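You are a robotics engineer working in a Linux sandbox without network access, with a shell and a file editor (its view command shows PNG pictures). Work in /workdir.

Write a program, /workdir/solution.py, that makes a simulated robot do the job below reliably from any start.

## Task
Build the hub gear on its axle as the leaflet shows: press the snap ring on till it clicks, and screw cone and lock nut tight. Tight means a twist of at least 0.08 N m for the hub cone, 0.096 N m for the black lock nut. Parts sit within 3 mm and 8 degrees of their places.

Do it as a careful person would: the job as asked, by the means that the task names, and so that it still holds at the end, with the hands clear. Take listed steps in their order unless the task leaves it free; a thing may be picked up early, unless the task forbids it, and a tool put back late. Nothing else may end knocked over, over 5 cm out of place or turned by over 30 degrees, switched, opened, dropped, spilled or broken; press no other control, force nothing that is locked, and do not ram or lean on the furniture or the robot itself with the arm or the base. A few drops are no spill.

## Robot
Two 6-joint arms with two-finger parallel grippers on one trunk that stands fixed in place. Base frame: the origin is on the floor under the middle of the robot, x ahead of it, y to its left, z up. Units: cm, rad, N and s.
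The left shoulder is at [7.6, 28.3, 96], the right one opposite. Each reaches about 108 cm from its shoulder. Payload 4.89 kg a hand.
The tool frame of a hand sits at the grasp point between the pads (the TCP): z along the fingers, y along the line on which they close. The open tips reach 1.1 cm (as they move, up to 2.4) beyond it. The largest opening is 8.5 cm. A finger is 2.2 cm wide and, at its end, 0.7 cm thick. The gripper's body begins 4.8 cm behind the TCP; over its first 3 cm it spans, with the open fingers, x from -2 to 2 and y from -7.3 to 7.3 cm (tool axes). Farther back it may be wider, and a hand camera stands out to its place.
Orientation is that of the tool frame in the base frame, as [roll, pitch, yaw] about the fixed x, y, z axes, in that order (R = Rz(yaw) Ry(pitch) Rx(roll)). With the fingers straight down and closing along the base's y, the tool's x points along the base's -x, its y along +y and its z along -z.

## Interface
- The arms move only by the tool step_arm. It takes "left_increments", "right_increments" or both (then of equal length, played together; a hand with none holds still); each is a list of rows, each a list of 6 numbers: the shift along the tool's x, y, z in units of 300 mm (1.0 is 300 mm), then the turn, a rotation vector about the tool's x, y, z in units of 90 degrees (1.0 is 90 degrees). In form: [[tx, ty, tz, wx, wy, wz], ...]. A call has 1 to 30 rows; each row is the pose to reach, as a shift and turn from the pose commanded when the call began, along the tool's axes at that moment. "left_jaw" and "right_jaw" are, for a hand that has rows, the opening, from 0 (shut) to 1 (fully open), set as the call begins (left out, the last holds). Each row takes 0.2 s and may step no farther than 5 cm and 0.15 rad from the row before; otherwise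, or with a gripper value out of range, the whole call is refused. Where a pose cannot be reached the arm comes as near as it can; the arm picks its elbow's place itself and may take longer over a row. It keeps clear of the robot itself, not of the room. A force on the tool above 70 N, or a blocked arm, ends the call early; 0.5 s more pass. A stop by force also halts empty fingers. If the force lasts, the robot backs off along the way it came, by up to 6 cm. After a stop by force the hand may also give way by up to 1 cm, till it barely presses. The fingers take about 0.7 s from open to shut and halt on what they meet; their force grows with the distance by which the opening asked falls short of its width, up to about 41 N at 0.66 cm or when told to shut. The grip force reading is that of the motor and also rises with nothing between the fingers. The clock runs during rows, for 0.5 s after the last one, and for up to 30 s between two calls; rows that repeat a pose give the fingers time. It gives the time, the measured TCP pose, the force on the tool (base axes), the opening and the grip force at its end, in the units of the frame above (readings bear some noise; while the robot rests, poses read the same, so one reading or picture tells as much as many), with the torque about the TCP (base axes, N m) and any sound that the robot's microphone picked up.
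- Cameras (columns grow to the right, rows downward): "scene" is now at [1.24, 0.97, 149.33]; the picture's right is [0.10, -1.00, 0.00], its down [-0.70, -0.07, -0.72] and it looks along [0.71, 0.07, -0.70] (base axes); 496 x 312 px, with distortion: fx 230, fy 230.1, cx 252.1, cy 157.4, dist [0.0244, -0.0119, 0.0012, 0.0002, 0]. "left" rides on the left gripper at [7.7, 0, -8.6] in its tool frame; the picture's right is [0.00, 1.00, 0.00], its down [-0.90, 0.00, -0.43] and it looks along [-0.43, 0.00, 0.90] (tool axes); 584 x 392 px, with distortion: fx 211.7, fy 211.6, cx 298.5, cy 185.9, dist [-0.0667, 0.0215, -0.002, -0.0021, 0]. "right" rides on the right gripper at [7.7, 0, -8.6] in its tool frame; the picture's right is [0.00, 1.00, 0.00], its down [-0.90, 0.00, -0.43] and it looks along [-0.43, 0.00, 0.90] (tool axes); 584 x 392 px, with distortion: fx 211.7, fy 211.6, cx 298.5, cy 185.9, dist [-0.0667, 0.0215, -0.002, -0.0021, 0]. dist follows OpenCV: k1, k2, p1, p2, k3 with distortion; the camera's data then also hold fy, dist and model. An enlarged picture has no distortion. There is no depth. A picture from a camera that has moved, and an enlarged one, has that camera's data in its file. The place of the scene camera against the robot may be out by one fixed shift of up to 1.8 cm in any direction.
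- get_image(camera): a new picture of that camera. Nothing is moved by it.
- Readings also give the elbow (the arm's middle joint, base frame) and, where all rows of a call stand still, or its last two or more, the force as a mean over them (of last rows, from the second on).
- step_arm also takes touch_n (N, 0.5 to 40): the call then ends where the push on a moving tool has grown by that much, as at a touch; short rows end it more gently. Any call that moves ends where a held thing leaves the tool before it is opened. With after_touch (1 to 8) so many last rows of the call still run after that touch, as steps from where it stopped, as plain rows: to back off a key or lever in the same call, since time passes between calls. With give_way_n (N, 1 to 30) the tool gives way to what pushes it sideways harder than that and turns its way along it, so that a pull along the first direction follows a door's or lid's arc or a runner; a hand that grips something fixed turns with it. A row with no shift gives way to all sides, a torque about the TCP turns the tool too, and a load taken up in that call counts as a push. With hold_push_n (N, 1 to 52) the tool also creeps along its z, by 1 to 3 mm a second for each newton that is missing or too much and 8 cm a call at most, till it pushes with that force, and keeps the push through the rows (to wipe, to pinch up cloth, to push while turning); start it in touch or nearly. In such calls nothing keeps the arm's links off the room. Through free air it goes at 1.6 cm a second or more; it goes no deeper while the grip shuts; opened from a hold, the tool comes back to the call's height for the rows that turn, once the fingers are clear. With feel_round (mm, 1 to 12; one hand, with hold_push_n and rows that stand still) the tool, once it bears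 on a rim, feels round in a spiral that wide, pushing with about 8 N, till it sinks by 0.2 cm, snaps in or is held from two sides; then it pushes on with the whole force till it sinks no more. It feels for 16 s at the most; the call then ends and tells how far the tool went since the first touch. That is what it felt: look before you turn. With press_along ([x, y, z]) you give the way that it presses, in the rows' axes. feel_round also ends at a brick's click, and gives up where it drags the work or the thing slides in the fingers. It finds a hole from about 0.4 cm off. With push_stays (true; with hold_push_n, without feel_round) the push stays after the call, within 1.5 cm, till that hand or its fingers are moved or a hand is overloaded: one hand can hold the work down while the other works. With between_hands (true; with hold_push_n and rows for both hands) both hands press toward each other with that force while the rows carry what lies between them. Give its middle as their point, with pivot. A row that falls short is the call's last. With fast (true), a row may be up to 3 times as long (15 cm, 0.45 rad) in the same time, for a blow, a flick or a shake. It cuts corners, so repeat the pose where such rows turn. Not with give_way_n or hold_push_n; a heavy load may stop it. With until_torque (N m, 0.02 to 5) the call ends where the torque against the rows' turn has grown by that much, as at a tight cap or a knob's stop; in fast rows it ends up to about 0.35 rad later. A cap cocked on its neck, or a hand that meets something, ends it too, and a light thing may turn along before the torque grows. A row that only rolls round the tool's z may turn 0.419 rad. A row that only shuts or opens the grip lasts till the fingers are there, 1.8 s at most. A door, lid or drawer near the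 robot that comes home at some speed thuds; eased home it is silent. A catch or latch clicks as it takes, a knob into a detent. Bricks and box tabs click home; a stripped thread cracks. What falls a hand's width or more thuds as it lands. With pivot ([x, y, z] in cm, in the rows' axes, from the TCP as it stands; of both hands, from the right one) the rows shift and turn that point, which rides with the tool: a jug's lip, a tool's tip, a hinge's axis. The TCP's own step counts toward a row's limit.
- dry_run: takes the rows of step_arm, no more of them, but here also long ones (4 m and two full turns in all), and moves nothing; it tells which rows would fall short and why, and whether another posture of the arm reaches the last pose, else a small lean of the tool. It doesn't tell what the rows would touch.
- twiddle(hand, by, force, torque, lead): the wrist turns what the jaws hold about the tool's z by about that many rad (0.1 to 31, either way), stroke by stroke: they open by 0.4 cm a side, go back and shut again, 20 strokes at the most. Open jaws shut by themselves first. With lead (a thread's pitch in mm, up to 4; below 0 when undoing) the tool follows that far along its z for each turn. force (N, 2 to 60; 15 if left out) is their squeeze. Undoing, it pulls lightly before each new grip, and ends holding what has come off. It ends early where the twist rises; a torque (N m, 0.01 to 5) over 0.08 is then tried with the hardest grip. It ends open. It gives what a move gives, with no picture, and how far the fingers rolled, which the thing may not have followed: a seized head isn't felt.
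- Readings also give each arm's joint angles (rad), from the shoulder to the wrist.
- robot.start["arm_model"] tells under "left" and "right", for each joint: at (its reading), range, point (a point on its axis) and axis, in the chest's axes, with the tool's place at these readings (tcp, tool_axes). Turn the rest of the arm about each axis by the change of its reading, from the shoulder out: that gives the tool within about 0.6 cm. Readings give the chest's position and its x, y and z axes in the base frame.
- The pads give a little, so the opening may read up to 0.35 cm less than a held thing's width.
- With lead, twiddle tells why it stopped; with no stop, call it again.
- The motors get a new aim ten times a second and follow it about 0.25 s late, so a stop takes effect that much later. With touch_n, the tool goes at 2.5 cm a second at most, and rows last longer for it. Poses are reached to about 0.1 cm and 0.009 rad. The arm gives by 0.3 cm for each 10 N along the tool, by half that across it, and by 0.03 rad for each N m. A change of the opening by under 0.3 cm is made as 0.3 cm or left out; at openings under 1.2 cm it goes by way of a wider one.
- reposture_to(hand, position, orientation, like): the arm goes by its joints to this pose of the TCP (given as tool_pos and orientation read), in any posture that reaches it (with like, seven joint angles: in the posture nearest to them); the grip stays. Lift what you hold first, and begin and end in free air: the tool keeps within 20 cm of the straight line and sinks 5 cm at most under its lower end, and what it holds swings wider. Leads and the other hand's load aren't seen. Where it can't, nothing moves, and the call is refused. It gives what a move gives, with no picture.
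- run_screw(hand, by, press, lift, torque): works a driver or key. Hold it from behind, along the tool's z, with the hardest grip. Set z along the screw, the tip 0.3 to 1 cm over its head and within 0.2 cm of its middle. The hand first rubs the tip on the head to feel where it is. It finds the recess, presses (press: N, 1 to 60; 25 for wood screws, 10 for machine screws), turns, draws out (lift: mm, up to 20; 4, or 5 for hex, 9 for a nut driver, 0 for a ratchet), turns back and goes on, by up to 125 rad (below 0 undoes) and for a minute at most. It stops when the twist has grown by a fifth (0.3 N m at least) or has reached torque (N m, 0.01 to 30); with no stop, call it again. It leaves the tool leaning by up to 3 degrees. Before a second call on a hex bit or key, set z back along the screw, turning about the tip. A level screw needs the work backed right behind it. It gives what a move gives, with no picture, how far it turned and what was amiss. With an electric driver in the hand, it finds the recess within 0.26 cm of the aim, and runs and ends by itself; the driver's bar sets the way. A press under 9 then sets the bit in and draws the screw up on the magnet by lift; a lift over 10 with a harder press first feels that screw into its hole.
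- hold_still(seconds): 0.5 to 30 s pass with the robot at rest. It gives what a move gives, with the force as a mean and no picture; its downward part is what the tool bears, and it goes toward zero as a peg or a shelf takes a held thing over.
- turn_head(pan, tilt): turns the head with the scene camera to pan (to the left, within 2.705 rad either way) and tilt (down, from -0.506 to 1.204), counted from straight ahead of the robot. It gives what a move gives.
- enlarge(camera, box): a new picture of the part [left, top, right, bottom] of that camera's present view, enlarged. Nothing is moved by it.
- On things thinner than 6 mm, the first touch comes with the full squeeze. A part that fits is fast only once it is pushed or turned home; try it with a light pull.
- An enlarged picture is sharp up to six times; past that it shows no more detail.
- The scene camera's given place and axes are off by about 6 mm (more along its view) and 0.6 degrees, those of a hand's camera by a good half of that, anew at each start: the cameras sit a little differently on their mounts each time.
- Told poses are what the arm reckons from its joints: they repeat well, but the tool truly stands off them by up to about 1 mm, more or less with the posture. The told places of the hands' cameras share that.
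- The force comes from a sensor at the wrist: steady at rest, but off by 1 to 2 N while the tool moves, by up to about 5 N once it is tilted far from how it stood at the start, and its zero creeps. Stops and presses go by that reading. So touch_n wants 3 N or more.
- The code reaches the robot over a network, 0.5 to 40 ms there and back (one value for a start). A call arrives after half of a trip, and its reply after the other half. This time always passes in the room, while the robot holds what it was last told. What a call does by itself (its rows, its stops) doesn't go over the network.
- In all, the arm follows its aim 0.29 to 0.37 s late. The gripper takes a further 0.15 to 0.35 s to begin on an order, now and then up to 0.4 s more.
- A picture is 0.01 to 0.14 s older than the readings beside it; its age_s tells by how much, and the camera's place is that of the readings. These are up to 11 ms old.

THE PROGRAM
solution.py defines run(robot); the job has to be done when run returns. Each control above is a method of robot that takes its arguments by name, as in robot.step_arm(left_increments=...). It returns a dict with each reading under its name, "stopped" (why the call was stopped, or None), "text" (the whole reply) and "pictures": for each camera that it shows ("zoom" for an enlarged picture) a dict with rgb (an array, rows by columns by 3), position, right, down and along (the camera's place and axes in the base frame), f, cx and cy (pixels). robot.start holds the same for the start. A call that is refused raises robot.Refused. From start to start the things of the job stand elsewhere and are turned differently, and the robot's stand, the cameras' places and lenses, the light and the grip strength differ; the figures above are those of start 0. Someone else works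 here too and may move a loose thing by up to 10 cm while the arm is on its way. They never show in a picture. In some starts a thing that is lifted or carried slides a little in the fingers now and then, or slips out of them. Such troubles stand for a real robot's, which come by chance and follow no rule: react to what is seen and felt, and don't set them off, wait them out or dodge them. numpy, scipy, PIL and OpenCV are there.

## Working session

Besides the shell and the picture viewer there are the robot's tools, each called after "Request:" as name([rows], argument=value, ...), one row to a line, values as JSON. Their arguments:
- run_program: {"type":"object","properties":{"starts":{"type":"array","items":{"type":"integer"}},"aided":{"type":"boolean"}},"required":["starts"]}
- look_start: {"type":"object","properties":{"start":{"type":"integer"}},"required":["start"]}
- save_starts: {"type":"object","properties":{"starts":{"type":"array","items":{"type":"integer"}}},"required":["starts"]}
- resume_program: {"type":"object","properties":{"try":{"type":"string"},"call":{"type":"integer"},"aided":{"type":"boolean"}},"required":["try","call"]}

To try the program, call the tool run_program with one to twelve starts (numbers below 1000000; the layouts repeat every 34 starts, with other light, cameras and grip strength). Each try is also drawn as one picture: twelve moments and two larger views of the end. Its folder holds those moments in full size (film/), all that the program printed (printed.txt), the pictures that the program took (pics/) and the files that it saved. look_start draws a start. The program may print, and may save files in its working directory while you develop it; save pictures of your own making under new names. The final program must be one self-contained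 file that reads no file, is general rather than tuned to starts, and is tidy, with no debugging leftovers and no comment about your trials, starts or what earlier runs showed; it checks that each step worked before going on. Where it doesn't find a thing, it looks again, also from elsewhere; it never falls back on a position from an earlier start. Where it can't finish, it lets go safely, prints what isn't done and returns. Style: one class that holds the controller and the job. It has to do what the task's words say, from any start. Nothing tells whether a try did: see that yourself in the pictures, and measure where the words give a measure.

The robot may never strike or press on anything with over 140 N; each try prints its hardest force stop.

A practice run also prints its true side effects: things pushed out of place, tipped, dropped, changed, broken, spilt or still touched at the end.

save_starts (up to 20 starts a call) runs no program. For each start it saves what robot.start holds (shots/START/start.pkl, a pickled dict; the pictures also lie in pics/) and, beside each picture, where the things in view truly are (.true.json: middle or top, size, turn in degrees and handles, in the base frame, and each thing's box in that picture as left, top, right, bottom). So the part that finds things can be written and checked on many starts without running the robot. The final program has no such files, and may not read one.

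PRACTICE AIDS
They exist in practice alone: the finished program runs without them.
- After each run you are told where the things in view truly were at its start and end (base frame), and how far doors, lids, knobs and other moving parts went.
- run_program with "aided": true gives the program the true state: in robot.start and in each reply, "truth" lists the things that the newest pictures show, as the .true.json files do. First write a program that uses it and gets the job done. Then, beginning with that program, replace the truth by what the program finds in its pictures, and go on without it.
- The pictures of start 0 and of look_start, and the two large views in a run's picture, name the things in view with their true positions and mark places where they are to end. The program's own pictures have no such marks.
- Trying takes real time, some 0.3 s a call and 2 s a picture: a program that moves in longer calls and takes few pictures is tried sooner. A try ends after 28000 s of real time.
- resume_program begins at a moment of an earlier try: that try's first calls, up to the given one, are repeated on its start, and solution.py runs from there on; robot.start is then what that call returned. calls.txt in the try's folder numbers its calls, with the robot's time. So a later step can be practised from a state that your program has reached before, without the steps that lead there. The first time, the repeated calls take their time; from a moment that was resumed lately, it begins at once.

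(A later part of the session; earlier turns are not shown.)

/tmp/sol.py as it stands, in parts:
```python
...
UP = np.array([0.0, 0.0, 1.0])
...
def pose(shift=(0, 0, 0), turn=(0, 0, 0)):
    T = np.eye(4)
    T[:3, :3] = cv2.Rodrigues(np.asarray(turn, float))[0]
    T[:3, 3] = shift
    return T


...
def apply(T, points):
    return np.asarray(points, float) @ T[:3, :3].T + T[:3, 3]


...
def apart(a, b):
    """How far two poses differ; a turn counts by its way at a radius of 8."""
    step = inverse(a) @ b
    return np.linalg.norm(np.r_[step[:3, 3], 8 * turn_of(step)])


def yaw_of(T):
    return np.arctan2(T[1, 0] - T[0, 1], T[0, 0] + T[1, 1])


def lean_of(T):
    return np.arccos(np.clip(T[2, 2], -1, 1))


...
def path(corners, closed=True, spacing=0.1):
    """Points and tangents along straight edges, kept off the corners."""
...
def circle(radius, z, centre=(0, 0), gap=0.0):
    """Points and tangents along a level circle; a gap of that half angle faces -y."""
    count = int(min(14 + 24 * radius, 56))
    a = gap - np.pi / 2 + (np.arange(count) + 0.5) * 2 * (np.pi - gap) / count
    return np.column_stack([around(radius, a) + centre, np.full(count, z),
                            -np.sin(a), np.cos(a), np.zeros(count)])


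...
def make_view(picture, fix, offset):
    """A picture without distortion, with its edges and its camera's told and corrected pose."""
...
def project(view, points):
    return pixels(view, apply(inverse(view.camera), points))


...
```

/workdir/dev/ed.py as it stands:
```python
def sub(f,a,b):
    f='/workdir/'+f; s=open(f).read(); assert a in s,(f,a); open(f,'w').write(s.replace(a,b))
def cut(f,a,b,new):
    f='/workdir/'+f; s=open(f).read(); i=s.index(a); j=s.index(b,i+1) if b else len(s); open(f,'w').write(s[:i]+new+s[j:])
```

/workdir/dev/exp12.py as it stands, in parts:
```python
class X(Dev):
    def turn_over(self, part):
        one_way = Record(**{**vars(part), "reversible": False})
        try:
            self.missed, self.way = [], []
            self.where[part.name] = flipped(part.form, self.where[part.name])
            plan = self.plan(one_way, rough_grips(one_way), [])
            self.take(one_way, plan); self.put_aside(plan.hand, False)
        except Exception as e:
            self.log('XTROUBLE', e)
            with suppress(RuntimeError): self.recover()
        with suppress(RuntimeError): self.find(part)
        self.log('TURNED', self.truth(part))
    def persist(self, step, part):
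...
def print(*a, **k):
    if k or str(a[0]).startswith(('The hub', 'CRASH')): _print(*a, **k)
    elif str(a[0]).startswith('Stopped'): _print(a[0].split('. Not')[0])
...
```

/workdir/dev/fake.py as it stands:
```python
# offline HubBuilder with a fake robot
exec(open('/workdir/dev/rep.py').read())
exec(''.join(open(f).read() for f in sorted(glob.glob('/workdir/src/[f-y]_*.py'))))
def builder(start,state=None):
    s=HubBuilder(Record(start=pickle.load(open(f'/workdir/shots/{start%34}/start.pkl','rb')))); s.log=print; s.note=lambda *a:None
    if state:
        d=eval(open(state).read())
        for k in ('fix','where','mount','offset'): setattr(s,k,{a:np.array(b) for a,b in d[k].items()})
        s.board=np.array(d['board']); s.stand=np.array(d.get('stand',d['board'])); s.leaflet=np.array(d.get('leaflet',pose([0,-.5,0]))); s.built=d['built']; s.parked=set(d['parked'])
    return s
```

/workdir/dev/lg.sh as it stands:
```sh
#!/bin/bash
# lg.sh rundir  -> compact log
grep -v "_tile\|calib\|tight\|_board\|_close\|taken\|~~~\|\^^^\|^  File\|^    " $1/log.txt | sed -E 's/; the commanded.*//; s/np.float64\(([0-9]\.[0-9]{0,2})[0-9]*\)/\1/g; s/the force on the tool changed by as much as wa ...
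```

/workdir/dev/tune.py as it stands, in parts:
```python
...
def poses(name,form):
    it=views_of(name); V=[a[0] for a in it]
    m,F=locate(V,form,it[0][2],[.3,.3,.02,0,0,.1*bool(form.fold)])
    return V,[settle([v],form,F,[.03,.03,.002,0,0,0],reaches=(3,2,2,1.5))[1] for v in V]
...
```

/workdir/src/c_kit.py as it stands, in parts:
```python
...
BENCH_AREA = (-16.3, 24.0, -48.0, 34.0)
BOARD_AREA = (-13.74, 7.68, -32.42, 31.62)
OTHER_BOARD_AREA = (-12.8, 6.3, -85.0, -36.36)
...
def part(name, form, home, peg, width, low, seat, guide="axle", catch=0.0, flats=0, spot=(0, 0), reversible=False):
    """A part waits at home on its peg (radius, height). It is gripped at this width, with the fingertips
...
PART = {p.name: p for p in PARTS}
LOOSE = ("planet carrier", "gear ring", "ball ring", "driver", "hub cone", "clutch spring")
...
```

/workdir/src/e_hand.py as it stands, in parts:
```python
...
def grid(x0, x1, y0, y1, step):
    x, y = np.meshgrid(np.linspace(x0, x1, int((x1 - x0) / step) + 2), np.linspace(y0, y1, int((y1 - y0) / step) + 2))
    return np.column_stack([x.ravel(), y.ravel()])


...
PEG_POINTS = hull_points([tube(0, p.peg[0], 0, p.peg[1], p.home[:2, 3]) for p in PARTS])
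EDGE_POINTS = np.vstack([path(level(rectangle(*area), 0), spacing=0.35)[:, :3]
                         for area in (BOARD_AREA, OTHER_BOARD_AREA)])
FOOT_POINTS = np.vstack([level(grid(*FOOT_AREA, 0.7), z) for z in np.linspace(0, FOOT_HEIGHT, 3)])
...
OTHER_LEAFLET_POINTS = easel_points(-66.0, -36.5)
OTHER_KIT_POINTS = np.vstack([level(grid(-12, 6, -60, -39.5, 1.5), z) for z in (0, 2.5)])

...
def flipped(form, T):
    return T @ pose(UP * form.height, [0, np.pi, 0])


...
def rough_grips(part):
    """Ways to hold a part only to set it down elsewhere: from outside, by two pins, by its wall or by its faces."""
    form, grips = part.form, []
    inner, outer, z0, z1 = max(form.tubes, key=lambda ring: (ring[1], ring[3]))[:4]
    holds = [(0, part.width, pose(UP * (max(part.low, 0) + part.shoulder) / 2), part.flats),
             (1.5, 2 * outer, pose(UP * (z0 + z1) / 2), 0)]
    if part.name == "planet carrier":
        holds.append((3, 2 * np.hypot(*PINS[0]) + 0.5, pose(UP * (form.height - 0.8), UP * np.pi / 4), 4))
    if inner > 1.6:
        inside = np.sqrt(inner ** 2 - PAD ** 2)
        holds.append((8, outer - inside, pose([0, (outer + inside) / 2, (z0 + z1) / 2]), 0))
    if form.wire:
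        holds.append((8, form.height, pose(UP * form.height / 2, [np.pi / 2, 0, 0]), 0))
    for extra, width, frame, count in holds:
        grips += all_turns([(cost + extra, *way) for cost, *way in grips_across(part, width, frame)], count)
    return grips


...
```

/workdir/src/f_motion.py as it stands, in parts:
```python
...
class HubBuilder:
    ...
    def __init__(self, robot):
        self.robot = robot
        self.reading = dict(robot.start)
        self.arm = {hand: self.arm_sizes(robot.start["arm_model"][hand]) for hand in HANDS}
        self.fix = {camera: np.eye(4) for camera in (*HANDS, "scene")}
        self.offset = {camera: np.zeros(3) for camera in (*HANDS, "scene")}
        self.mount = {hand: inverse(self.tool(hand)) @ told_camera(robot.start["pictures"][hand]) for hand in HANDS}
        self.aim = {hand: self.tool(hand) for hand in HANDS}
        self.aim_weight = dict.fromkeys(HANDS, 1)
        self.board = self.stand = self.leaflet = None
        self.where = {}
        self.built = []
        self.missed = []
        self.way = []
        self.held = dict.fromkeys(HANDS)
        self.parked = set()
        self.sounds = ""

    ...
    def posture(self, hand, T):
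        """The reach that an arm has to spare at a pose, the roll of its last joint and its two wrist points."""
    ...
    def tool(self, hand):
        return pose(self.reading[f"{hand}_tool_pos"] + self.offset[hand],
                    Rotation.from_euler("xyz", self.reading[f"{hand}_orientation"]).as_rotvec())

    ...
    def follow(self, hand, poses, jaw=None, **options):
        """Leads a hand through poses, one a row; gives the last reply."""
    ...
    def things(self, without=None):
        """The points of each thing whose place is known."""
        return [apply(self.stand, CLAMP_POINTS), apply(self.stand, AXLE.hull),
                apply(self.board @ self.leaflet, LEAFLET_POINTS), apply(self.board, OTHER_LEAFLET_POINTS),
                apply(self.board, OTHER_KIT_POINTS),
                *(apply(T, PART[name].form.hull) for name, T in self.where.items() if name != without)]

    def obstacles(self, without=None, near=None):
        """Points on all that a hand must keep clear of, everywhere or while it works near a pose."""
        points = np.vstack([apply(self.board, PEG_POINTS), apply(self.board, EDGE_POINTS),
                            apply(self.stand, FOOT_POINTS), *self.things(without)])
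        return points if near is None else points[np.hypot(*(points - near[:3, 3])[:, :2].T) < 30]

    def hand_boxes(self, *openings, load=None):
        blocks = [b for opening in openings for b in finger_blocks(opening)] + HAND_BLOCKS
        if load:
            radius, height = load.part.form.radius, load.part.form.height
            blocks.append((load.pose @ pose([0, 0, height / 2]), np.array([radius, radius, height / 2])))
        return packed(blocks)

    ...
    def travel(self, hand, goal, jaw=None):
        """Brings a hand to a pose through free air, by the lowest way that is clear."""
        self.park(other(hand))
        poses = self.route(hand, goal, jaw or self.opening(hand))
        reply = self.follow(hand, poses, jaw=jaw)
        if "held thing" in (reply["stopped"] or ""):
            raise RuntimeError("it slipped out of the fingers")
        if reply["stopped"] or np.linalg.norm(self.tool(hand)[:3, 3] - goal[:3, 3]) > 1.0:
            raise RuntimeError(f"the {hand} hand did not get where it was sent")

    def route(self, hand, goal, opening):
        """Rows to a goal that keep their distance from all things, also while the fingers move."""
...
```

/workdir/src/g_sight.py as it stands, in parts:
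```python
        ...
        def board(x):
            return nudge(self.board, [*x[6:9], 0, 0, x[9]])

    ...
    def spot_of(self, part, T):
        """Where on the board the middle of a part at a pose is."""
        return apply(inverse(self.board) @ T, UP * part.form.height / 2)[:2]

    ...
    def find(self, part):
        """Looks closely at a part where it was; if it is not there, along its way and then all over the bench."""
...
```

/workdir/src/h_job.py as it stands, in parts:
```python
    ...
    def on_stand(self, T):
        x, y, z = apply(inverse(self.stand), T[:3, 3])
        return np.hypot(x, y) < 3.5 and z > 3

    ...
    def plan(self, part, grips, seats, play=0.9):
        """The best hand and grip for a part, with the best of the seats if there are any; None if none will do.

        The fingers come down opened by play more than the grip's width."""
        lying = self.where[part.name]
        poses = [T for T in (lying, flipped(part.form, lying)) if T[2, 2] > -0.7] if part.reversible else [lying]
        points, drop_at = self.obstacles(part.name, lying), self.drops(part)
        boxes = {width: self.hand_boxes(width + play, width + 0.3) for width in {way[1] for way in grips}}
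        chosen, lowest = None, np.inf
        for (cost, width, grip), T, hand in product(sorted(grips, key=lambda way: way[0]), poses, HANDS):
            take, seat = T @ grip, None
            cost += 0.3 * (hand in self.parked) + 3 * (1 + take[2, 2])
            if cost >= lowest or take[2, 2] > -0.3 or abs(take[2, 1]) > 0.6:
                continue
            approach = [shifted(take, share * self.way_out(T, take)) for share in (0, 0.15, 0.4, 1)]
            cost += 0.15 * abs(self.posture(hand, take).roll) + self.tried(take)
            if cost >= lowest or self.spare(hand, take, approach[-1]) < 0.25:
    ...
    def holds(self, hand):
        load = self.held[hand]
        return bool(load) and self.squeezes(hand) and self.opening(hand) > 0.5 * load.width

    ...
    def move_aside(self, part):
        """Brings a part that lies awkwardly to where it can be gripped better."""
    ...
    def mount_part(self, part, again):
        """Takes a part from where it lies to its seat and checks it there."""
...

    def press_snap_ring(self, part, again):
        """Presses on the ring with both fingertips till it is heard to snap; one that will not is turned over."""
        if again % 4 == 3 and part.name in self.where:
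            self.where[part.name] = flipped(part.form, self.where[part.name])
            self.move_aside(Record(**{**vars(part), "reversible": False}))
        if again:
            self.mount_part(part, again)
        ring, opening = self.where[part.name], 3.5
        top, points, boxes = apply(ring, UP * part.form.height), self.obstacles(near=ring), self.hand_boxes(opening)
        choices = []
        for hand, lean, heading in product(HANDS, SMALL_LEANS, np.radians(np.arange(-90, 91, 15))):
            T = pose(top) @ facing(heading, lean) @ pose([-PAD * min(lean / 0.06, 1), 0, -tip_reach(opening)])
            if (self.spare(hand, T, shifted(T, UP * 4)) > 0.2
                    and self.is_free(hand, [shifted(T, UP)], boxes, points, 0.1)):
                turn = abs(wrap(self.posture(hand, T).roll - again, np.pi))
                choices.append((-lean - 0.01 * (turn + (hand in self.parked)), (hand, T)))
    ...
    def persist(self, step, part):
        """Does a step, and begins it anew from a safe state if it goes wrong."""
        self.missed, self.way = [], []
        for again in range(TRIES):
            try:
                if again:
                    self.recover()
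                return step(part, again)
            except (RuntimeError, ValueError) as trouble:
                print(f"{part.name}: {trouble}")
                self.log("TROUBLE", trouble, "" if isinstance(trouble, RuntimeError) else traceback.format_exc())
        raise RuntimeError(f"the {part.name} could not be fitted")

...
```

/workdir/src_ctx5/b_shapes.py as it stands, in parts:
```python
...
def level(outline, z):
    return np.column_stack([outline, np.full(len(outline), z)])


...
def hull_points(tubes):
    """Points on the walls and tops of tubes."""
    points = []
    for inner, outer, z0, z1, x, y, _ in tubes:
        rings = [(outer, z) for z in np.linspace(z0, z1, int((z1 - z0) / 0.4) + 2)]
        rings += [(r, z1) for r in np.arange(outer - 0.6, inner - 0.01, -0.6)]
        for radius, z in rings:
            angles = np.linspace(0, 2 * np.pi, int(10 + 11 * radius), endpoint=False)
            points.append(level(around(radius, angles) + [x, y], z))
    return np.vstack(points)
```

```bash
cd /workdir && dev/lg.sh runs/025_start76 | uniq -f2 | awk '/STATE gear ring$/{f=1} f' | cut -c1-200 | head -26; echo; dev/lg.sh runs/025_start70 | uniq -f2 | awk '/STATE clutch$/{f=1} f' | cut -c1-200 | grep -v stand | head -60
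```

```text
273 STATE gear ring
283 064_find_gear_ring 0.76 [8.43 26.51 -0.24] 19.53
283 PLAN gear ring left lean 30 cost 2.5 gap 0.85 drop 0.0 spare 4.8
285 067_pre_gear_ring 0.81 [0.01 -0.02 0. ]
287 down [-0.00 -0.01 -0.02] [-0.9 -0.6 -0.3]
289 grip 5.67 39.1 [-1.9 -0.7 2.4]
291 068_held_gear_ring 0.87 [-0.03 -0.01 -0.01] [0.17 0.85 0. ] TRUE [9.1 27.07] z [2. 6.3] yaw -9 tilt 20
293 069_held_gear_ring 0.90 [0.01 -0.02 0.02] [0.15 -0.14 0. ] TRUE [1.84 -2.34] z [14.4 16.7] yaw -40 tilt 1
294 070_guide_carrier_plate 0.68 [-0.04 0.02 0.00] -0.11
296 sunk 0.10 0.04 [1.0] [0.00 -0.02 ] [-1.5 -1.2 0.2] TRUE [-0.11 0.01] z [5.3 7.6] yaw -40 tilt 1
303 071_after_gear_ring 0.78 [-0.02 -0.00 0.04] [0. 0. 0.] TRUE [-0.11 0.01] z [5.3 7.5] yaw -40 tilt 0
303 STATE clutch
303 PLAN clutch right lean 0 cost 0.4 gap 0.58 drop 0.0 spare 8.9
307 073_pre_clutch 0.82 [0.01 -0.01 0. ]
309 down [-0.03 -0.05 0.00] [0.1 0.2 0.3]
311 grip 3.01 38.5 [0.3 -0.4 0.3]
313 074_held_clutch 0.82 [0.01 0.02 0.01] [0.14 0.04 -0.01 ] TRUE [-3.28 17.44] z [4.1 5. ] yaw 0 tilt 0
315 075_held_clutch 0.80 [0.01 -0.03 -0.01] [0.16 -0.08 0.09] TRUE [4.06 -1.62] z [14.5 15.4] yaw 2 tilt 0
316 076_guide_axle 0.71 [-0.00 -0.03 0.00] 0.0
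318 sunk 0.01 0.04 [5.71] [-0.02 -0.02] [0.4 -0.9 0.8] TRUE [-0.11 0.01] z [7.2 8.1] yaw 2 tilt 0
324 077_after_clutch 0.26 [0.03 0.05 0.06] [0. 0. 75.71] TRUE [-0.01 0.03] z [7.1 8.3] yaw -11 tilt 7
324 TROUBLE the clutch does not sit right 
330 079_after_clutch 0.21 [0.04 0.03 0.06] [0. 0. 75.84] TRUE [-0.01 0.03] z [7.1 8.3] yaw -11 tilt 7
336 081_find_clutch 0.0 [-3.34 17.50 -0.25] 0.0
345 candidates [(0.24, [-13.9, 25.1]), (0.0, [-2.9, 3.7]), (0.0, [2.6, 3.3]), (0.27, [1.7, 22.9]), (0.18, [10.5, 15.9])]
351 084_find_clutch 0.0 [-15.22 25.12 -0.15] 0.0

248 STATE clutch
248 PLAN clutch left lean 0 cost 0.1 gap 0.58 drop 0.0 spare 6.9
250 061_pre_clutch 0.74 [-0.02 -0.02 0. ]
252 down [-0.04 0.04 0.04] [0.6 0. 1. ]
254 grip 3.0 46.2 [0.8 0.8 4.4]
256 062_held_clutch 0.79 [0. 0.03 -0.00] [0.23 0.44 -0.14] TRUE [-3.34 17.49] z [4.1 5. ] yaw -0 tilt 1
257 >> step_arm ['stopped in row 16 (left hand): the held thing left the tool
257 TROUBLE it slipped out of the fingers 
263 063_after_clutch 0.17 [-0.18 -0.05 -0.03] [0. 0. 45.61] TRUE [8.8 -1.92] z [-1.4 1.6] yaw -0 tilt 121
269 065_find_clutch 0.0 [-3.35 17.47 -0.34] 0.0
287 candidates [(0.16, [-3.3, 3.8]), (0.05, [-0.2, 1.9]), (0.0, [-3.3, -3.8]), (0.28, [-0.8, 21.3]), (0.11, [15.5, 18.7])]
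293 068_find_clutch 0.14 [-0.75 21.08 0.06] 0.0
333 candidates [(0.13, [-3.3, -3.3]), (0.11, [2.0, -0.5]), (0.1, [2.0, 1.6]), (0.39, [-7.6, 28.4]), (0.39, [11.0, -14.3])]
339 071_find_clutch 0.0 [-7.63 28.40 0.29] 7.78
346 074_find_clutch 0.22 [11.35 -14.30 1.89 ] 55.77
346 TROUBLE the clutch is not to be found 
356 079_after_clutch 0.15 [-0.11 0.13 0.02] [0. 0. 38.29] TRUE [8.8 -1.92] z [-1.4 1.6] yaw -0 tilt 121
362 081_find_clutch 0.0 [-3.35 17.32 -0.28 ] 0.0
380 candidates [(0.18, [-3.3, -3.8]), (0.09, [1.7, 0.1]), (0.04, [2.1, 3.0]), (0.0, [-7.6, 28.4]), (0.0, [-0.6, 21.1])]
386 084_find_clutch 0.0 [-3.71 -3.33 1.37] 0.0
426 candidates [(0.21, [3.8, -3.5]), (0.2, [-3.2, -3.4]), (0.11, [-3.3, 3.4]), (0.41, [11.0, -14.4]), (0.24, [-0.7, 21.2])]
432 087_find_clutch 0.0 [4.08 -3.19 1.91] 99.47
438 090_find_clutch 0.0 [-3.30 -3.33 1.51] 76.11
444 093_find_clutch 0.22 [11.37 -14.54 1.84] 58.49
450 096_find_clutch 0.14 [-0.70 21.14 0.09] 0.0
450 TROUBLE the clutch is not to be found 
460 101_after_clutch 0.13 [-0.21 0.13 -0.00] [0. 0. 0.58] TRUE [8.8 -1.92] z [-1.4 1.6] yaw -0 tilt 121
466 103_find_clutch 0.0 [-3.37 17.46 -0.29] 0.0
484 candidates [(0.14, [-3.3, 3.7]), (0.0, [0.8, 1.2]), (0.0, [-3.5, -3.7]), (0.46, [-7.5, 28.4]), (0.27, [-0.7, 21.3])]
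490 106_find_clutch 0.0 [-7.65 28.39 0.27] 8.73
496 109_find_clutch 0.16 [-0.74 21.07 0.12] 0.0
535 candidates [(0.15, [1.9, -0.9]), (0.14, [3.6, 3.4]), (0.13, [-2.9, -3.6]), (0.4, [-7.6, 28.4]), (0.37, [11.1, -14.5])]
541 112_find_clutch 0.0 [-7.63 28.37 0.29] 7.76
547 115_find_clutch 0.21 [11.40 -14.36 1.64 ] 60.39
547 TROUBLE the clutch is not to be found 
557 120_after_clutch 0.13 [-0.15 0.10 -0.00] [0. 0. 40.05] TRUE [8.8 -1.92] z [-1.4 1.6] yaw -0 tilt 121
563 122_find_clutch 0.0 [-3.16 17.21 -0.16] 0.0
581 candidates [(0.17, [-3.3, -3.8]), (0.09, [2.2, 0.1]), (0.0, [-1.3, 0.6]), (0.54, [8.8, -1.9]), (0.0, [-7.6, 28.4])]
587 125_find_clutch 0.47 [8.41 -1.94 0.35] 120.87
587 TROUBLE the clutch lies out of reach 
599 130_find_clutch 0.43 [8.41 -1.94 0.32] 121.16
617 candidates [(0.19, [3.7, 3.5]), (0.11, [-4.0, -3.5]), (0.08, [0.4, 3.7]), (0.49, [8.9, -1.9]), (0.39, [11.1, -14.6])]
623 133_find_clutch 0.06 [3.58 3.43 0.85] 0.0
630 136_find_clutch 0.52 [8.42 -1.93 0.37 ] 120.78
630 TROUBLE the clutch lies out of reach 
642 141_find_clutch 0.50 [8.41 -1.96 0.36] 120.60
642 TROUBLE the clutch lies out of reach 
655 146_find_clutch 0.52 [8.43 -1.95 0.36] 120.44
655 TROUBLE the clutch lies out of reach 
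668 151_find_clutch 0.51 [8.42 -1.95 0.37] 120.53
668 TROUBLE the clutch lies out of reach 
681 156_find_clutch 0.52 [8.43 -1.94 0.33] 120.36
681 TROUBLE the clutch lies out of reach 
683 END 8
```

```bash
cd /workdir && python3 - <<'E'
import cv2,numpy as np,glob
ims=[cv2.resize(cv2.imread(sorted(glob.glob(f'shots/{k}/pics/*scene.png'))[0]),(372,234)) for k in range(20)]
for k,i in enumerate(ims): cv2.putText(i,str(k),(3,20),0,0.7,(0,255,255),2)
cv2.imwrite('pics/m.png',np.vstack([np.hstack(ims[i:i+4]) for i in range(0,20,4)]))
E
```

```text
(no output)
```

View /workdir/pics/m.png

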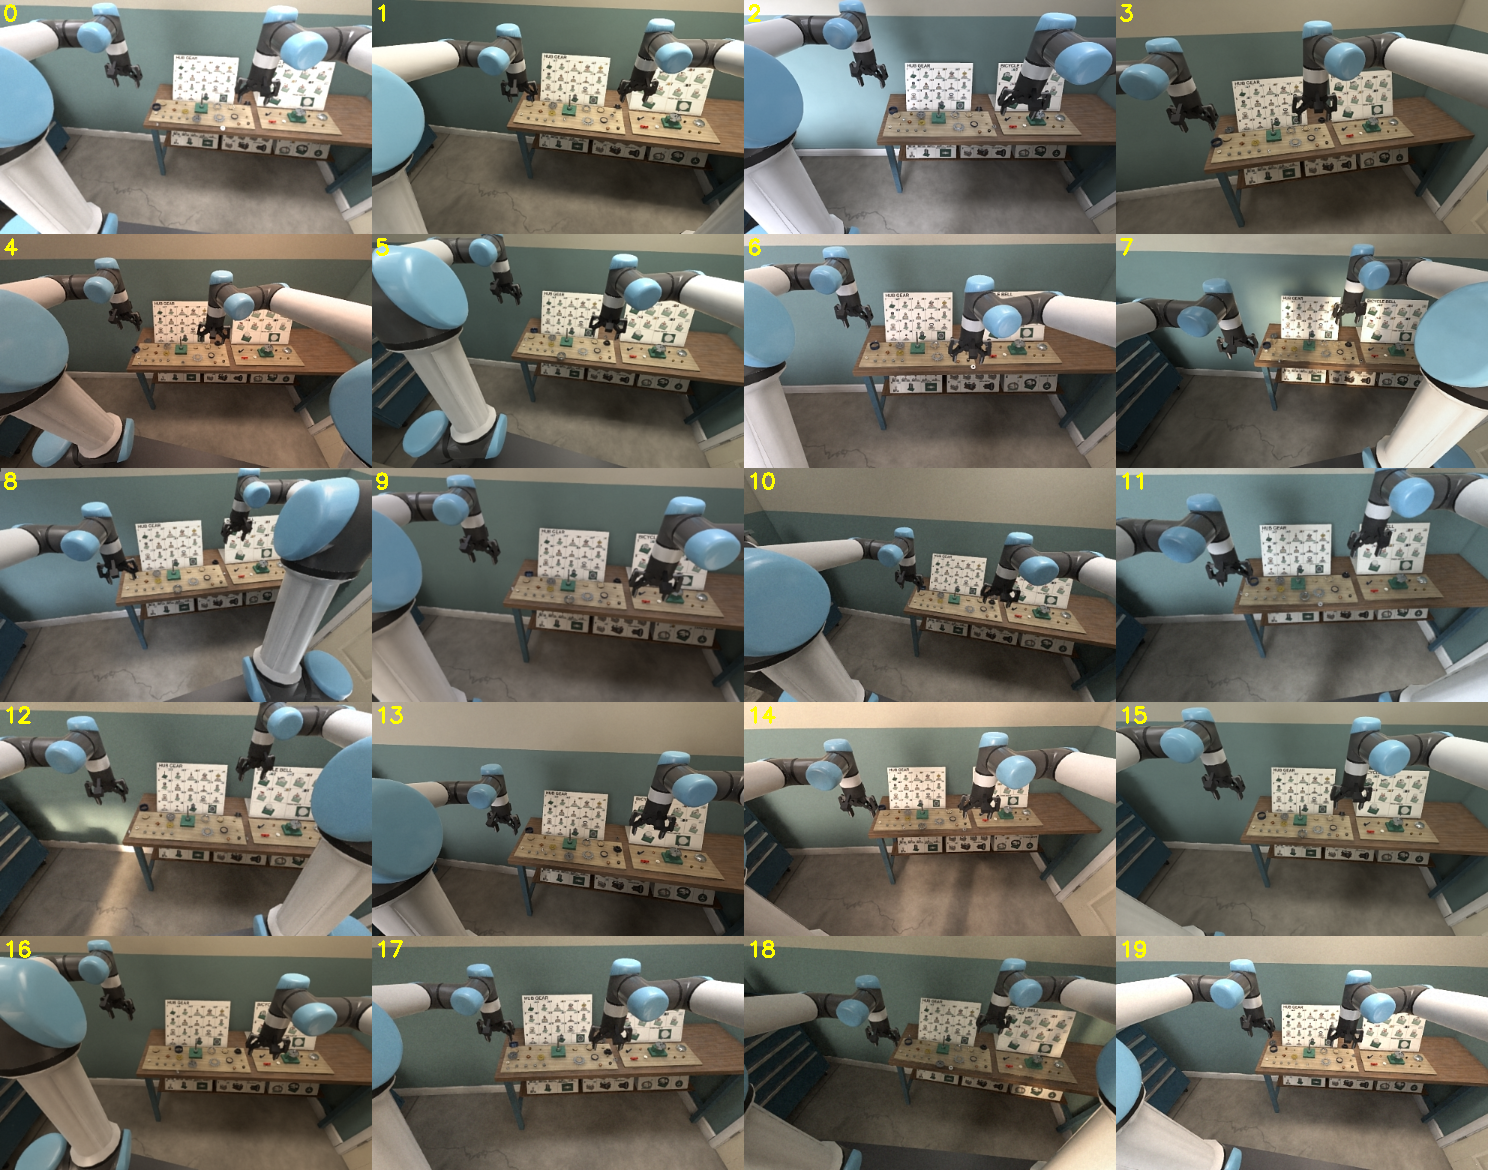

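```bash
cd /workdir; for k in 82 87; do echo "== $k"; dev/lg.sh runs/025_start$k | uniq -f2 | awk '/TURNED/{f=1} /STATE hub cone/{f=0} f' | cut -c1-170 | grep -v "_stand\|stopped in row\|guide_" | head -52; done
```

```text
== 82
417 TURNED 
417 PLAN snap ring left lean 10 cost 3.1 gap -0.03 drop 0.0 spare 2.9
420 113_pre_snap_ring 0.94 [0.02 -0.01 0. ]
422 down [-0.02 0.03 -0.01] [0.3 0.7 -0.4]
425 pinch 0.13 4.49 18.3 [-0.3 0.7 2.1]
426 grip 4.49 17.6 [0.1 0.4 -0.8]
428 114_held_snap_ring 0.91 [-0.06 -0.06 0.01] [-0.18 -0.15 0.04] 
431 115_held_snap_ring 0.94 [-0.00 0.01 0.01] [0.25 0.17 -0.07] 
434 sunk 0.07 0.04 [0.5] [-0.00 0.06 ] [-0.4 0.4 -0.3] 
440 117_after_snap_ring 0.91 [-0.01 0.04 -0.11] [0. 0. 0.00] 
443 touch [0.02 0.00 0.00] [-0.8 0.1 5. ] 
444 press 36 [0.03 0.01 -0.01] [-3.6 1.1 32.9] 3.61 
445 press 52 [0.02 0.00 -0.02] [-3.4 1.8 51.1] 3.61 
446 TROUBLE the snap ring did not click 
452 119_after_snap_ring 0.88 [0.01 0.02 -0.06] [0. 0. -0.37] 
456 touch [0.03 -0.00 -0.05 ] [0.2 0.3 2.6] 
457 press 36 [0.00 -0.03 -0.06 ] [-3.3 1. 33.4] 3.45 
458 press 52 [0.01 -0.03 -0.07 ] [-5.1 1. 52.6] 3.47 
459 TROUBLE the snap ring did not click 
469 123_after_snap_ring 0.93 [0.02 0.03 -0.03] [0. 0. 0.32] 
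473 touch [0.01 -0.00 -0.08 ] [0.3 0.3 2.7] 
474 press 36 [0.01 0.07 -0.41 ] [-2.5 2. 28.4] 4.88 
475 press 52 [0.01 0.03 -0.18 ] [-3.9 1.6 50. ] 3.84 
476 TROUBLE the snap ring did not click 
478 PLAN snap ring left lean 120 cost 10.8 gap 0.18
480 125_pre_snap_ring 0.57 [-0.08 -0.25 0. ]
482 down [-0.02 0.00 -0.00] [-0.8 -0.8 1.2]
484 grip 4.44 35.6 [-0.9 -0.7 1.5]
486 126_held_snap_ring 0.69 [-0.22 0.42 0.20] [-0.06 -0.63 -0.17 ] 
486 ASIDE [-10.5 -16.22 1.73] 50.93 110.0
501 129_find_snap_ring 0.93 [-11.11 -15.91 -0.04] 0.0
501 PLAN snap ring left lean 5 cost 4.3 gap -0.03 drop 0.0 spare 0.9
504 132_pre_snap_ring 0.94 [0.03 -0.01 0. ]
506 down [0.03 -0.00 0.02] [0.3 0.5 -0.2]
509 pinch 0.13 4.44 18.3 [-0.9 1.3 1.9]
510 grip 4.44 17.5 [-0.4 1. -0.5]
512 133_held_snap_ring 0.96 [-0.00 -0.03 0.08] [0.06 -0.14 0.16] 
515 134_held_snap_ring 0.85 [-0.02 0.00 -0.01] [0.20 0.08 -0.09] 
518 sunk 0.05 0.04 [0.5] [-0.03 -0.01] [-0.2 0.9 -0.1] 
524 136_after_snap_ring 0.87 [-0.02 -0.00 0.02] [0. 0. 0.48] 
527 touch [-0.07 0.00 0.00] [-0.5 0.5 5.8] 
528 >> step_arm ['heard: snap']
528 press 36 [0.01 -0.04 -0.22] [-3.3 1.1 30.4] 4.12 snap
== 87
409 TURNED 
409 PLAN snap ring left lean 0 cost 1.6 gap 0.08 drop 0.0 spare 10.8
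411 113_pre_snap_ring 0.93 [0.01 -0.00 0. ]
413 down [0.00 0.02 -0.00] [-0.3 0.3 -0.2]
416 pinch 0.13 4.44 17.9 [-3. 0.3 7.2]
417 grip 4.44 17.3 [-0.5 0.2 -0.5]
419 114_held_snap_ring 0.95 [-0.01 0.08 0.05] [-0.14 0.23 -0.27] 
422 115_held_snap_ring 0.97 [0.04 -0.03 0.02 ] [0.12 -0.35 0.03] 
425 sunk 0.06 0.04 [0.5] [0.05 -0.03] [-0.2 -0.2 -0.1] 
431 117_after_snap_ring 0.89 [0.04 -0.01 -0.05] [0. 0. -0.4] 
434 touch [0.05 -0.06 0.01] [-1. 0.3 5. ] 
435 press 36 [0.10 -0.06 -0.19] [-6.3 1.2 33.9] 4.44 
436 press 52 [0.13 -0.09 0.26] [-0.4 -0.4 0.9] 2.99 
437 TROUBLE the snap ring did not click 
443 119_after_snap_ring 0.87 [0.07 -0.07 -0.07 ] [0. 0. -0.13] 
446 touch [0.00 -0.01 0.01] [0. -0.1 0.8] 
447 press 36 [-0.03 -0.04 -0.07] [-5.9 2.9 33.9] 3.8 
448 press 52 [0.06 -0.01 -0.01] [-7.3 2.3 49.9] 3.47 
449 TROUBLE the snap ring did not click 
459 123_after_snap_ring 0.86 [0.06 -0.17 -0.05] [0. 0. -4.65] 
462 touch [0.00 -0.00 0.00] [-0.8 0.5 1.1] 
463 press 36 [0.10 -0.04 -0.32] [-5.8 2.2 29.4] 4.92 
464 press 52 [0.06 -0.06 -0.02] [-12. 5.4 53.9] 3.56 
465 TROUBLE the snap ring did not click 
467 PLAN snap ring left lean 120 cost 10.7 gap 0.19
469 125_pre_snap_ring 0.69 [0.02 -0.07 0. ]
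471 down [-0.03 0.03 0.00] [2. 0.2 0.1]
473 grip 4.49 35.1 [1.5 0.2 0.1]
475 126_held_snap_ring 0.49 [-0.56 0.12 -0.13] [-0.00 -0.66 0.05] 
475 ASIDE [-8.54 -3.44 1.72] 50.56 110.0
490 129_find_snap_ring 0.6 [-9.71 -3.32 0.04] 0.0
490 PLAN snap ring left lean 0 cost 1.4 gap 0.11 drop 0.0 spare 10.7
492 132_pre_snap_ring 0.67 [-0.00 -0.04 0. ]
494 down [-0.04 0.04 -0.66] [0.3 0. 1. ]
494 TROUBLE something is in the way of the snap ring 
506 135_find_snap_ring 0.63 [-9.77 -3.71 0.05] 0.0
506 PLAN snap ring left lean 0 cost 1.4 gap 0.12 drop 0.0 spare 10.7
508 138_pre_snap_ring 0.73 [0.01 -0.03 0. ]
510 down [0.00 -0.06 -0.90] [1.2 0.1 1.2]
510 TROUBLE something is in the way of the snap ring 
522 141_find_snap_ring 0.63 [-9.77 -3.71 0.04] 0.0
522 PLAN snap ring left lean 0 cost 1.5 gap 0.11 drop 0.0 spare 10.7
524 144_pre_snap_ring 0.57 [-0.00 0.00 0. ]
526 down [0.00 -0.04 -0.92] [-0.1 0.1 1.1]
526 TROUBLE something is in the way of the snap ring 
538 147_find_snap_ring 0.65 [-9.76 -3.71 0.02] 0.0
538 PLAN snap ring left lean 0 cost 1.7 gap 0.09 drop 0.0 spare 10.7
541 150_pre_snap_ring 0.54 [-0.00 0.02 0. ]
543 down [-0.05 0.03 -0.91] [0.7 0.2 0.5]
543 TROUBLE something is in the way of the snap ring 
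545 PLAN snap ring left lean 165 cost 15.5 gap -0.02
547 151_pre_snap_ring 0.57 [-0.02 -0.00 0. ]
```

```bash
cd /workdir && cat > dev/t.py <<'E'
from fake import *
ims=[]
for k in (4,12,19,1):
    s=builder(k,f'/workdir/data/state{k}.txt')
    v=make_view(s.robot.start['pictures']['scene'],np.eye(4),np.zeros(3))
    im=cv2.resize(v.rgb[...,::-1],None,fx=3,fy=3,interpolation=cv2.INTER_CUBIC)
    for x,c in ((25,(0,255,0)),(30,(0,0,255)),(35,(255,255,0))):
        for y in (26,30,34): cv2.circle(im,tuple(np.rint(3*project(v,apply(s.board,[x,y,-1.2]))+1).astype(int).tolist()),1,c,-1)
        for y in (45,55,65,75): cv2.circle(im,tuple(np.rint(3*project(v,apply(s.board,[x,y,-75.2]))+1).astype(int).tolist()),1,c,-1)
    u,w=np.rint(3*project(v,apply(s.board,[30,45,-35]))).astype(int)
    ims.append(im[w-160:w+160,u-200:u+200])
cv2.imwrite('/workdir/pics/m.png',np.vstack([np.hstack(ims[:2]),np.hstack(ims[2:])]))
E
cd dev && python3 t.py
```

```text
(no output)
```

View /workdir/pics/m.png

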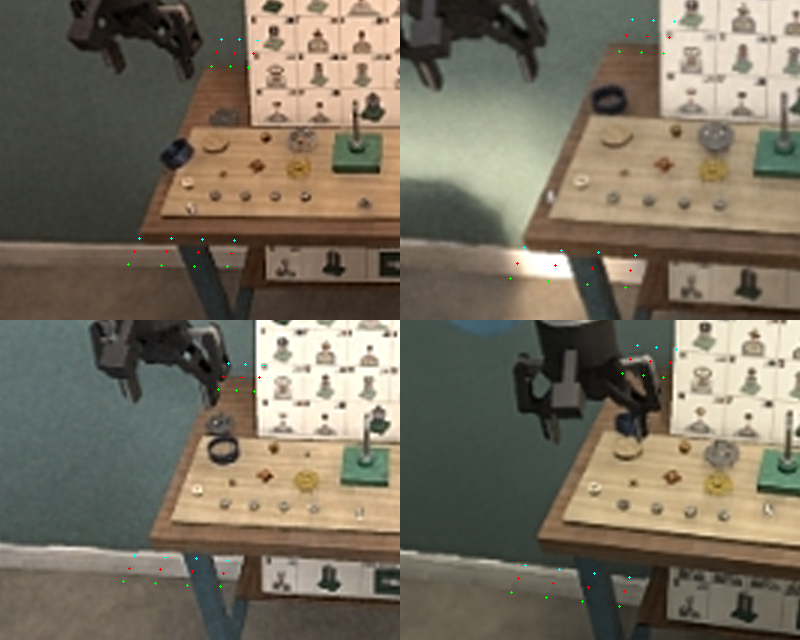

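```bash
cd /workdir && cp -r src src_ctx8 && cat > dev/t.py <<'E'
from ed import *
sub('src/e_hand.py','''OTHER_KIT_POINTS =''','''WALL_POINTS = np.roll(level(grid(-60, 55, 0, 50, 2.5), WALL), 1, axis=1)
OTHER_KIT_POINTS =''')
sub('src/c_kit.py','''BOARD_AREA = (-13.74''','''WALL = 27.5
BOARD_AREA = (-13.74''')
sub('src/f_motion.py','''        points = np.vstack([apply(self.board, PEG_POINTS), apply(self.board, EDGE_POINTS),
                            apply(self.stand, FOOT_POINTS), *self.things(without)])''','''        points = np.vstack([*(apply(self.board, fixed) for fixed in (PEG_POINTS, EDGE_POINTS, WALL_POINTS)),
                            apply(self.stand, FOOT_POINTS), *self.things(without), *self.blocked])''')
sub('src/f_motion.py','''        self.missed = []
''','''        self.missed = []
        self.blocked = []
''')
sub('src/f_motion.py','''            raise RuntimeError("it slipped out of the fingers")
''','''            raise RuntimeError("it slipped out of the fingers")
        if "blocked" in (reply["stopped"] or ""):
            self.blocked.append(self.posture(hand, self.tool(hand)).wrists)
            self.follow(hand, poses[np.argmin([apart(T, self.tool(hand)) for T in poses])::-1])
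''')
sub('src/b_shapes.py','''        rings += [(r, z1) for r in np.arange(outer - 0.6, inner - 0.01, -0.6)]
''','''        rings += [(r, z1) for r in np.arange(outer - 0.6, inner - 0.01, -0.6)] + [(inner, z1)] * (inner > 2)
''')
sub('src/b_shapes.py','* (inner > 2)','* int(inner > 2)')
sub('src/e_hand.py','''    if inner > 1.6:
        inside''','''    if part.name == "clutch":
        holds.append((3, 2 * outer, pose(UP * (z1 - 0.18)), 0))
    if inner > 1.6:
        inside''')
sub('src/h_job.py','''        boxes = {width: self.hand_boxes(width + play, width + 0.3) for width in {way[1] for way in grips}}
''','''        shut = -0.2 if self.on_stand(lying) else 0.3
        boxes = {width: self.hand_boxes(width + play, width + shut) for width in {way[1] for way in grips}}
''')
cut('src/h_job.py','''    def press_snap_ring''','''        if again:
            self.mount_part(part, again)
        ring''','''    def turn_over(self, part):
        """Takes a part whose two faces look alike off the axle and lays it down with the other one up."""
        self.move_aside(part)
        self.find(part)
        self.where[part.name] = max(self.where[part.name], flipped(part.form, self.where[part.name]), key=lean_of)
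        self.move_aside(Record(**{**vars(part), "reversible": False}))

    def press_snap_ring(self, part, again):
        """Presses on the ring with both fingertips till it is heard to snap, which it does only right way up."""
        if again % 3 == 2 and self.on_stand(self.where.get(part.name, self.stand)):
            self.turn_over(part)
''')
E
cd dev && python3 t.py && cd .. && cat dev/dry.py; cat dev/rep.py | head -20; ls dev
```

```text
exec(open('/workdir/dev/fake.py').read())
import traceback
def locate(views,form,guess,*a,**k): return .8,guess.copy()
settle=locate; kept_in_range=lambda v,f,T,g:T
for k in map(int,sys.argv[1:]):
    s=builder(k,f'data/state{k}.txt'); s.parked=set(); t0=time.time(); S=Record(tw=0,rows=0,calls=0,slip=set(os.environ.get('SLIP','').split(',')))
    s.log=lambda *a: a[0] in ('ASIDE',) and print(*a); s.truth=lambda p:''; s.map_bench=lambda:None; s.take_stock=lambda v:None
    def snap(n): S.part=PART[n]; S.tw=0
    s.snapshot=snap; W=dict(s.where); s.aim={h:s.tool(h) for h in HANDS}
    def recognise(views,board,form,spot): return .8,W[S.part.name]
    s.find_stand=lambda:None
    s.look=lambda h,p,r: Record(camera=s.camera_pose(h,s.tool(h)))
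    def order(c,**a):
        r=dict(stopped=None); S.calls+=1
        for h in HANDS:
            if h+'_increments' in a:
                P=[s.aim[h]]+[s.aim[h]@pose(np.array(x[:3])*30,np.array(x[3:])*np.pi/2) for x in a[h+'_increments']]; S.rows+=len(P)-1
                for x,y in zip(P,P[1:]):
                    d=inverse(x)@y
                    if np.linalg.norm(d[:3,3])>5 or np.linalg.norm(turn_of(d))>.15: print('STEP',S.part.name,np.linalg.norm(d[:3,3]),np.linalg.norm(turn_of(d)))
                if s.spare(h,*P[1:])<0.05: print('REACH',S.part.name,s.spare(h,*P[1:]),[f.name for f in traceback.extract_stack()[-5:-1]])
                r[h+'_tool_pos']=P[-1][:3,3]-s.offset[h]; r[h+'_orientation']=Rotation.from_matrix(P[-1][:3,:3]).as_euler('xyz')
                if h+'_jaw' in a: r[h+'_gripper_width']=max(a[h+'_jaw']*OPEN,S.part.width if abs(a[h+'_jaw']*OPEN-3.5)>.01 else 0); r[h+'_grip_force']=30*(a[h+'_jaw']*OPEN<S.part.width); r[h+'_wrist_torque']=[0,0,.2*(a[h+'_jaw']==0)]
                if 'hold_push_n' in a: s.sounds+='snap'
                if s.held[h] and S.part.name in S.slip and len(P)>12: S.slip.discard(S.part.name); r['stopped']='x'
        if c=='twiddle':
            S.tw+=a['by']; r['fingers rolled']=a['by']; r['stopped']='twist' if S.tw>37 else None; h=a['hand']
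            r[h+'_orientation']=Rotation.from_matrix((s.tool(h)@pose(turn=UP*a['by']))[:3,:3]).as_euler('xyz')
        s.reading.update(r); return dict(s.reading)
    s.order=order
    for h in HANDS: s.park(h)
    s.build(); print(k,S.calls,S.rows,'%.0fs'%(time.time()-t0),flush=True)
exec(open('/workdir/dev/off.py').read())
import re
def replies(run):
    out=[]
    for blk in open(run+'/replies.txt').read().split('## ')[1:]:
        L=blk.strip().split('\n'); n,c,a=L[0].split(' ',2); d=dict(n=int(n),control=c,args=eval(a),other=[])
        for l in L[1:]:
            k,_,v=l.partition(': ')
            try: d[k]=eval(v)
            except Exception: d['other'].append(l)
        out.append(d)
    return out
def tool(d,h): return pose(d[h+'_tool_pos'],Rotation.from_euler('xyz',d[h+'_orientation']).as_rotvec())
def tb(k):
    tr=json.load(open(glob.glob(f'/workdir/shots/{k}/pics/*scene.true.json')[0])); tr=tr if isinstance(tr,list) else tr['things']
    A=[];Q=[]
    for p in LANDMARKS:
        c=[t for t in tr if t['name']==p.name]
        if c: A.append(p.home[:2,3]);Q.append(c[0]['centre'][:2])
    A=np.array(A);Q=np.array(Q);a=A-A.mean(0);b=Q-Q.mean(0);th=np.arctan2((a[:,0]*b[:,1]-a[:,1]*b[:,0]).sum(),(a*b).sum())
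ba.py
base.py
build.sh
cal.py
cases.py
drop.py
dry.py
ed.py
exp1.py
exp10.py
exp11.py
exp12.py
exp2.py
exp3.py
exp4.py
exp5.py
exp6.py
exp7.py
exp8.py
exp9.py
fake.py
final.py
finds.py
findtest.py
g11.py
g18.py
h_job_old.py
held.py
hooks.py
lay.py
lg.sh
main.py
mont.py
off.py
plans.py
prof.py
rep.py
search.py
show.py
slips.py
stat.py
stock.py
stock2.py
t.py
tr.py
tune.py
```

```bash
cd /workdir && python3 - <<'E'
import sys; sys.path.insert(0,'dev')
from ed import *
sub('src/h_job.py','self.missed, self.way = [], []','self.missed, self.way, self.blocked = [], [], []')
E
cat > dev/t.py <<'E'
from fake import *
for k in range(20):
    if k==11: continue
    s=builder(k,f'/workdir/data/state{k}.txt')
    print(k,s.board[:2,3].round(0),round(np.degrees(yaw_of(s.board))),'lf %.1f'%s.leaflet[1,3],' '.join('%s(%.0f,%.0f|%.0f)'%(n.split()[-1][:3],*s.spot_of(PART[n],s.where[n]),np.degrees(lean_of(s.where[n]))) for n in LOOSE if n in s.where and np.linalg.norm(s.spot_of(PART[n],s.where[n])-PART[n].home[:2,3])>.6))
E
cd dev; python3 t.py; head -c 900 plans.py
```

```text
0 [86.  2.] 0 lf -0.4 car(-10,2|0) rin(-2,29|0) dri(9,-31|23) con(-15,-14|26) spr(-16,26|0)
1 [84. -7.] -10 lf -0.2 rin(9,27|17) dri(9,-30|32) con(-0,-26|0) spr(-8,2|0)
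2 [83. 10.] 9 lf -0.2 rin(7,29|4) dri(9,-27|24) con(-7,-32|0) spr(-1,21|0)
3 [87.  9.] 5 lf -0.1 car(12,26|0) rin(-0,31|0) dri(11,-31|0) con(2,-25|0) spr(-11,3|0)
4 [74. 22.] 11 lf -0.5 car(11,26|0) rin(-1,32|25) rin(3,10|0) dri(7,-27|0) con(-12,-2|0) spr(-13,26|0)
5 [80. 18.] 6 lf -0.2 rin(10,26|14) rin(-13,2|0) con(12,-28|0) spr(-1,29|0)
6 [91. 16.] 5 lf -0.6 dri(7,-30|0) con(-15,-31|26) spr(9,27|87)
7 [ 84. -21.] -13 lf 0.2 car(11,27|0) rin(-1,29|0) con(-11,-34|0) spr(-15,18|0)
8 [ 83. -16.] -8 lf -0.5 rin(9,27|20) rin(-12,-1|0) dri(11,-31|1) con(-2,-33|87) spr(2,23|0)
9 [89. 12.] 3 lf -0.3 rin(9,26|18) rin(-11,-2|0) dri(10,-30|0) con(-10,-18|0) spr(-5,33|0)
10 [85. 10.] 5 lf 0.7 rin(10,27|15) rin(12,-30|0) con(-2,-27|0) spr(-10,33|6)
12 [ 75. -14.] -13 lf -0.5 rin(12,30|0) dri(9,-31|34) con(-10,-33|67) spr(-10,33|8)
13 [82. 18.] 6 lf -0.6 car(-10,-1|0) rin(11,30|10) dri(0,-29|0) con(12,-31|0) spr(-7,16|0)
14 [93. 13.] 6 lf 3.6 rin(11,31|0) rin(-12,-0|0) dri(11,-29|0) con(-15,-27|58) spr(-13,12|0)
15 [81.  7.] -1 lf -0.3 rin(-11,-2|0) dri(9,-28|35) con(-11,-18|0) spr(9,24|0)
16 [78. 15.] 10 lf -0.3 car(-10,2|0) rin(3,11|0) con(9,-28|28) spr(-15,10|0)
17 [81.  3.] 4 lf -0.5 car(-2,27|3) rin(8,27|23) rin(12,-28|0) dri(-1,-30|0) con(-8,-32|0) spr(-12,28|0)
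18 [78. -1.] -6 lf -0.2 car(-14,0|0) dri(7,-28|0) con(-15,-7|27) spr(11,28|0)
19 [78.  9.] 5 lf 0.3 car(12,29|0) dri(11,-27|0) con(0,-31|173) spr(-11,1|0)
exec(open('/workdir/dev/fake.py').read())
for k in map(int,sys.argv[1:]):
    s=builder(k,f'data/state{k}.txt'); o=[]; s.log=lambda *a:None
    for p in PARTS:
        t=time.time(); pl=s.plan(p,fitting_grips(p),s.seat_poses(p))
        if pl: o.append('%s %s%.0f %s %.0fs'%(p.name.split()[-1][:4],pl.hand[0],180-np.degrees(lean_of(pl.grip)),' '.join(pl.info.split()[1::2]),time.time()-t)); s.parked=set(HANDS)-{pl.hand}
        else:
            r=s.plan(p,rough_grips(p),[]); o.append(p.name+' NONE rough '+(r and '%s %.0f %s %.0fs'%(r.hand,180-np.degrees(lean_of(r.grip)),r.info,time.time()-t) or 'NONE'))
        s.where[p.name]=pl.seat if pl else s.stand@p.seat; s.built.append(p.name)
    print(k,' | '.join(o),flush=True)
```

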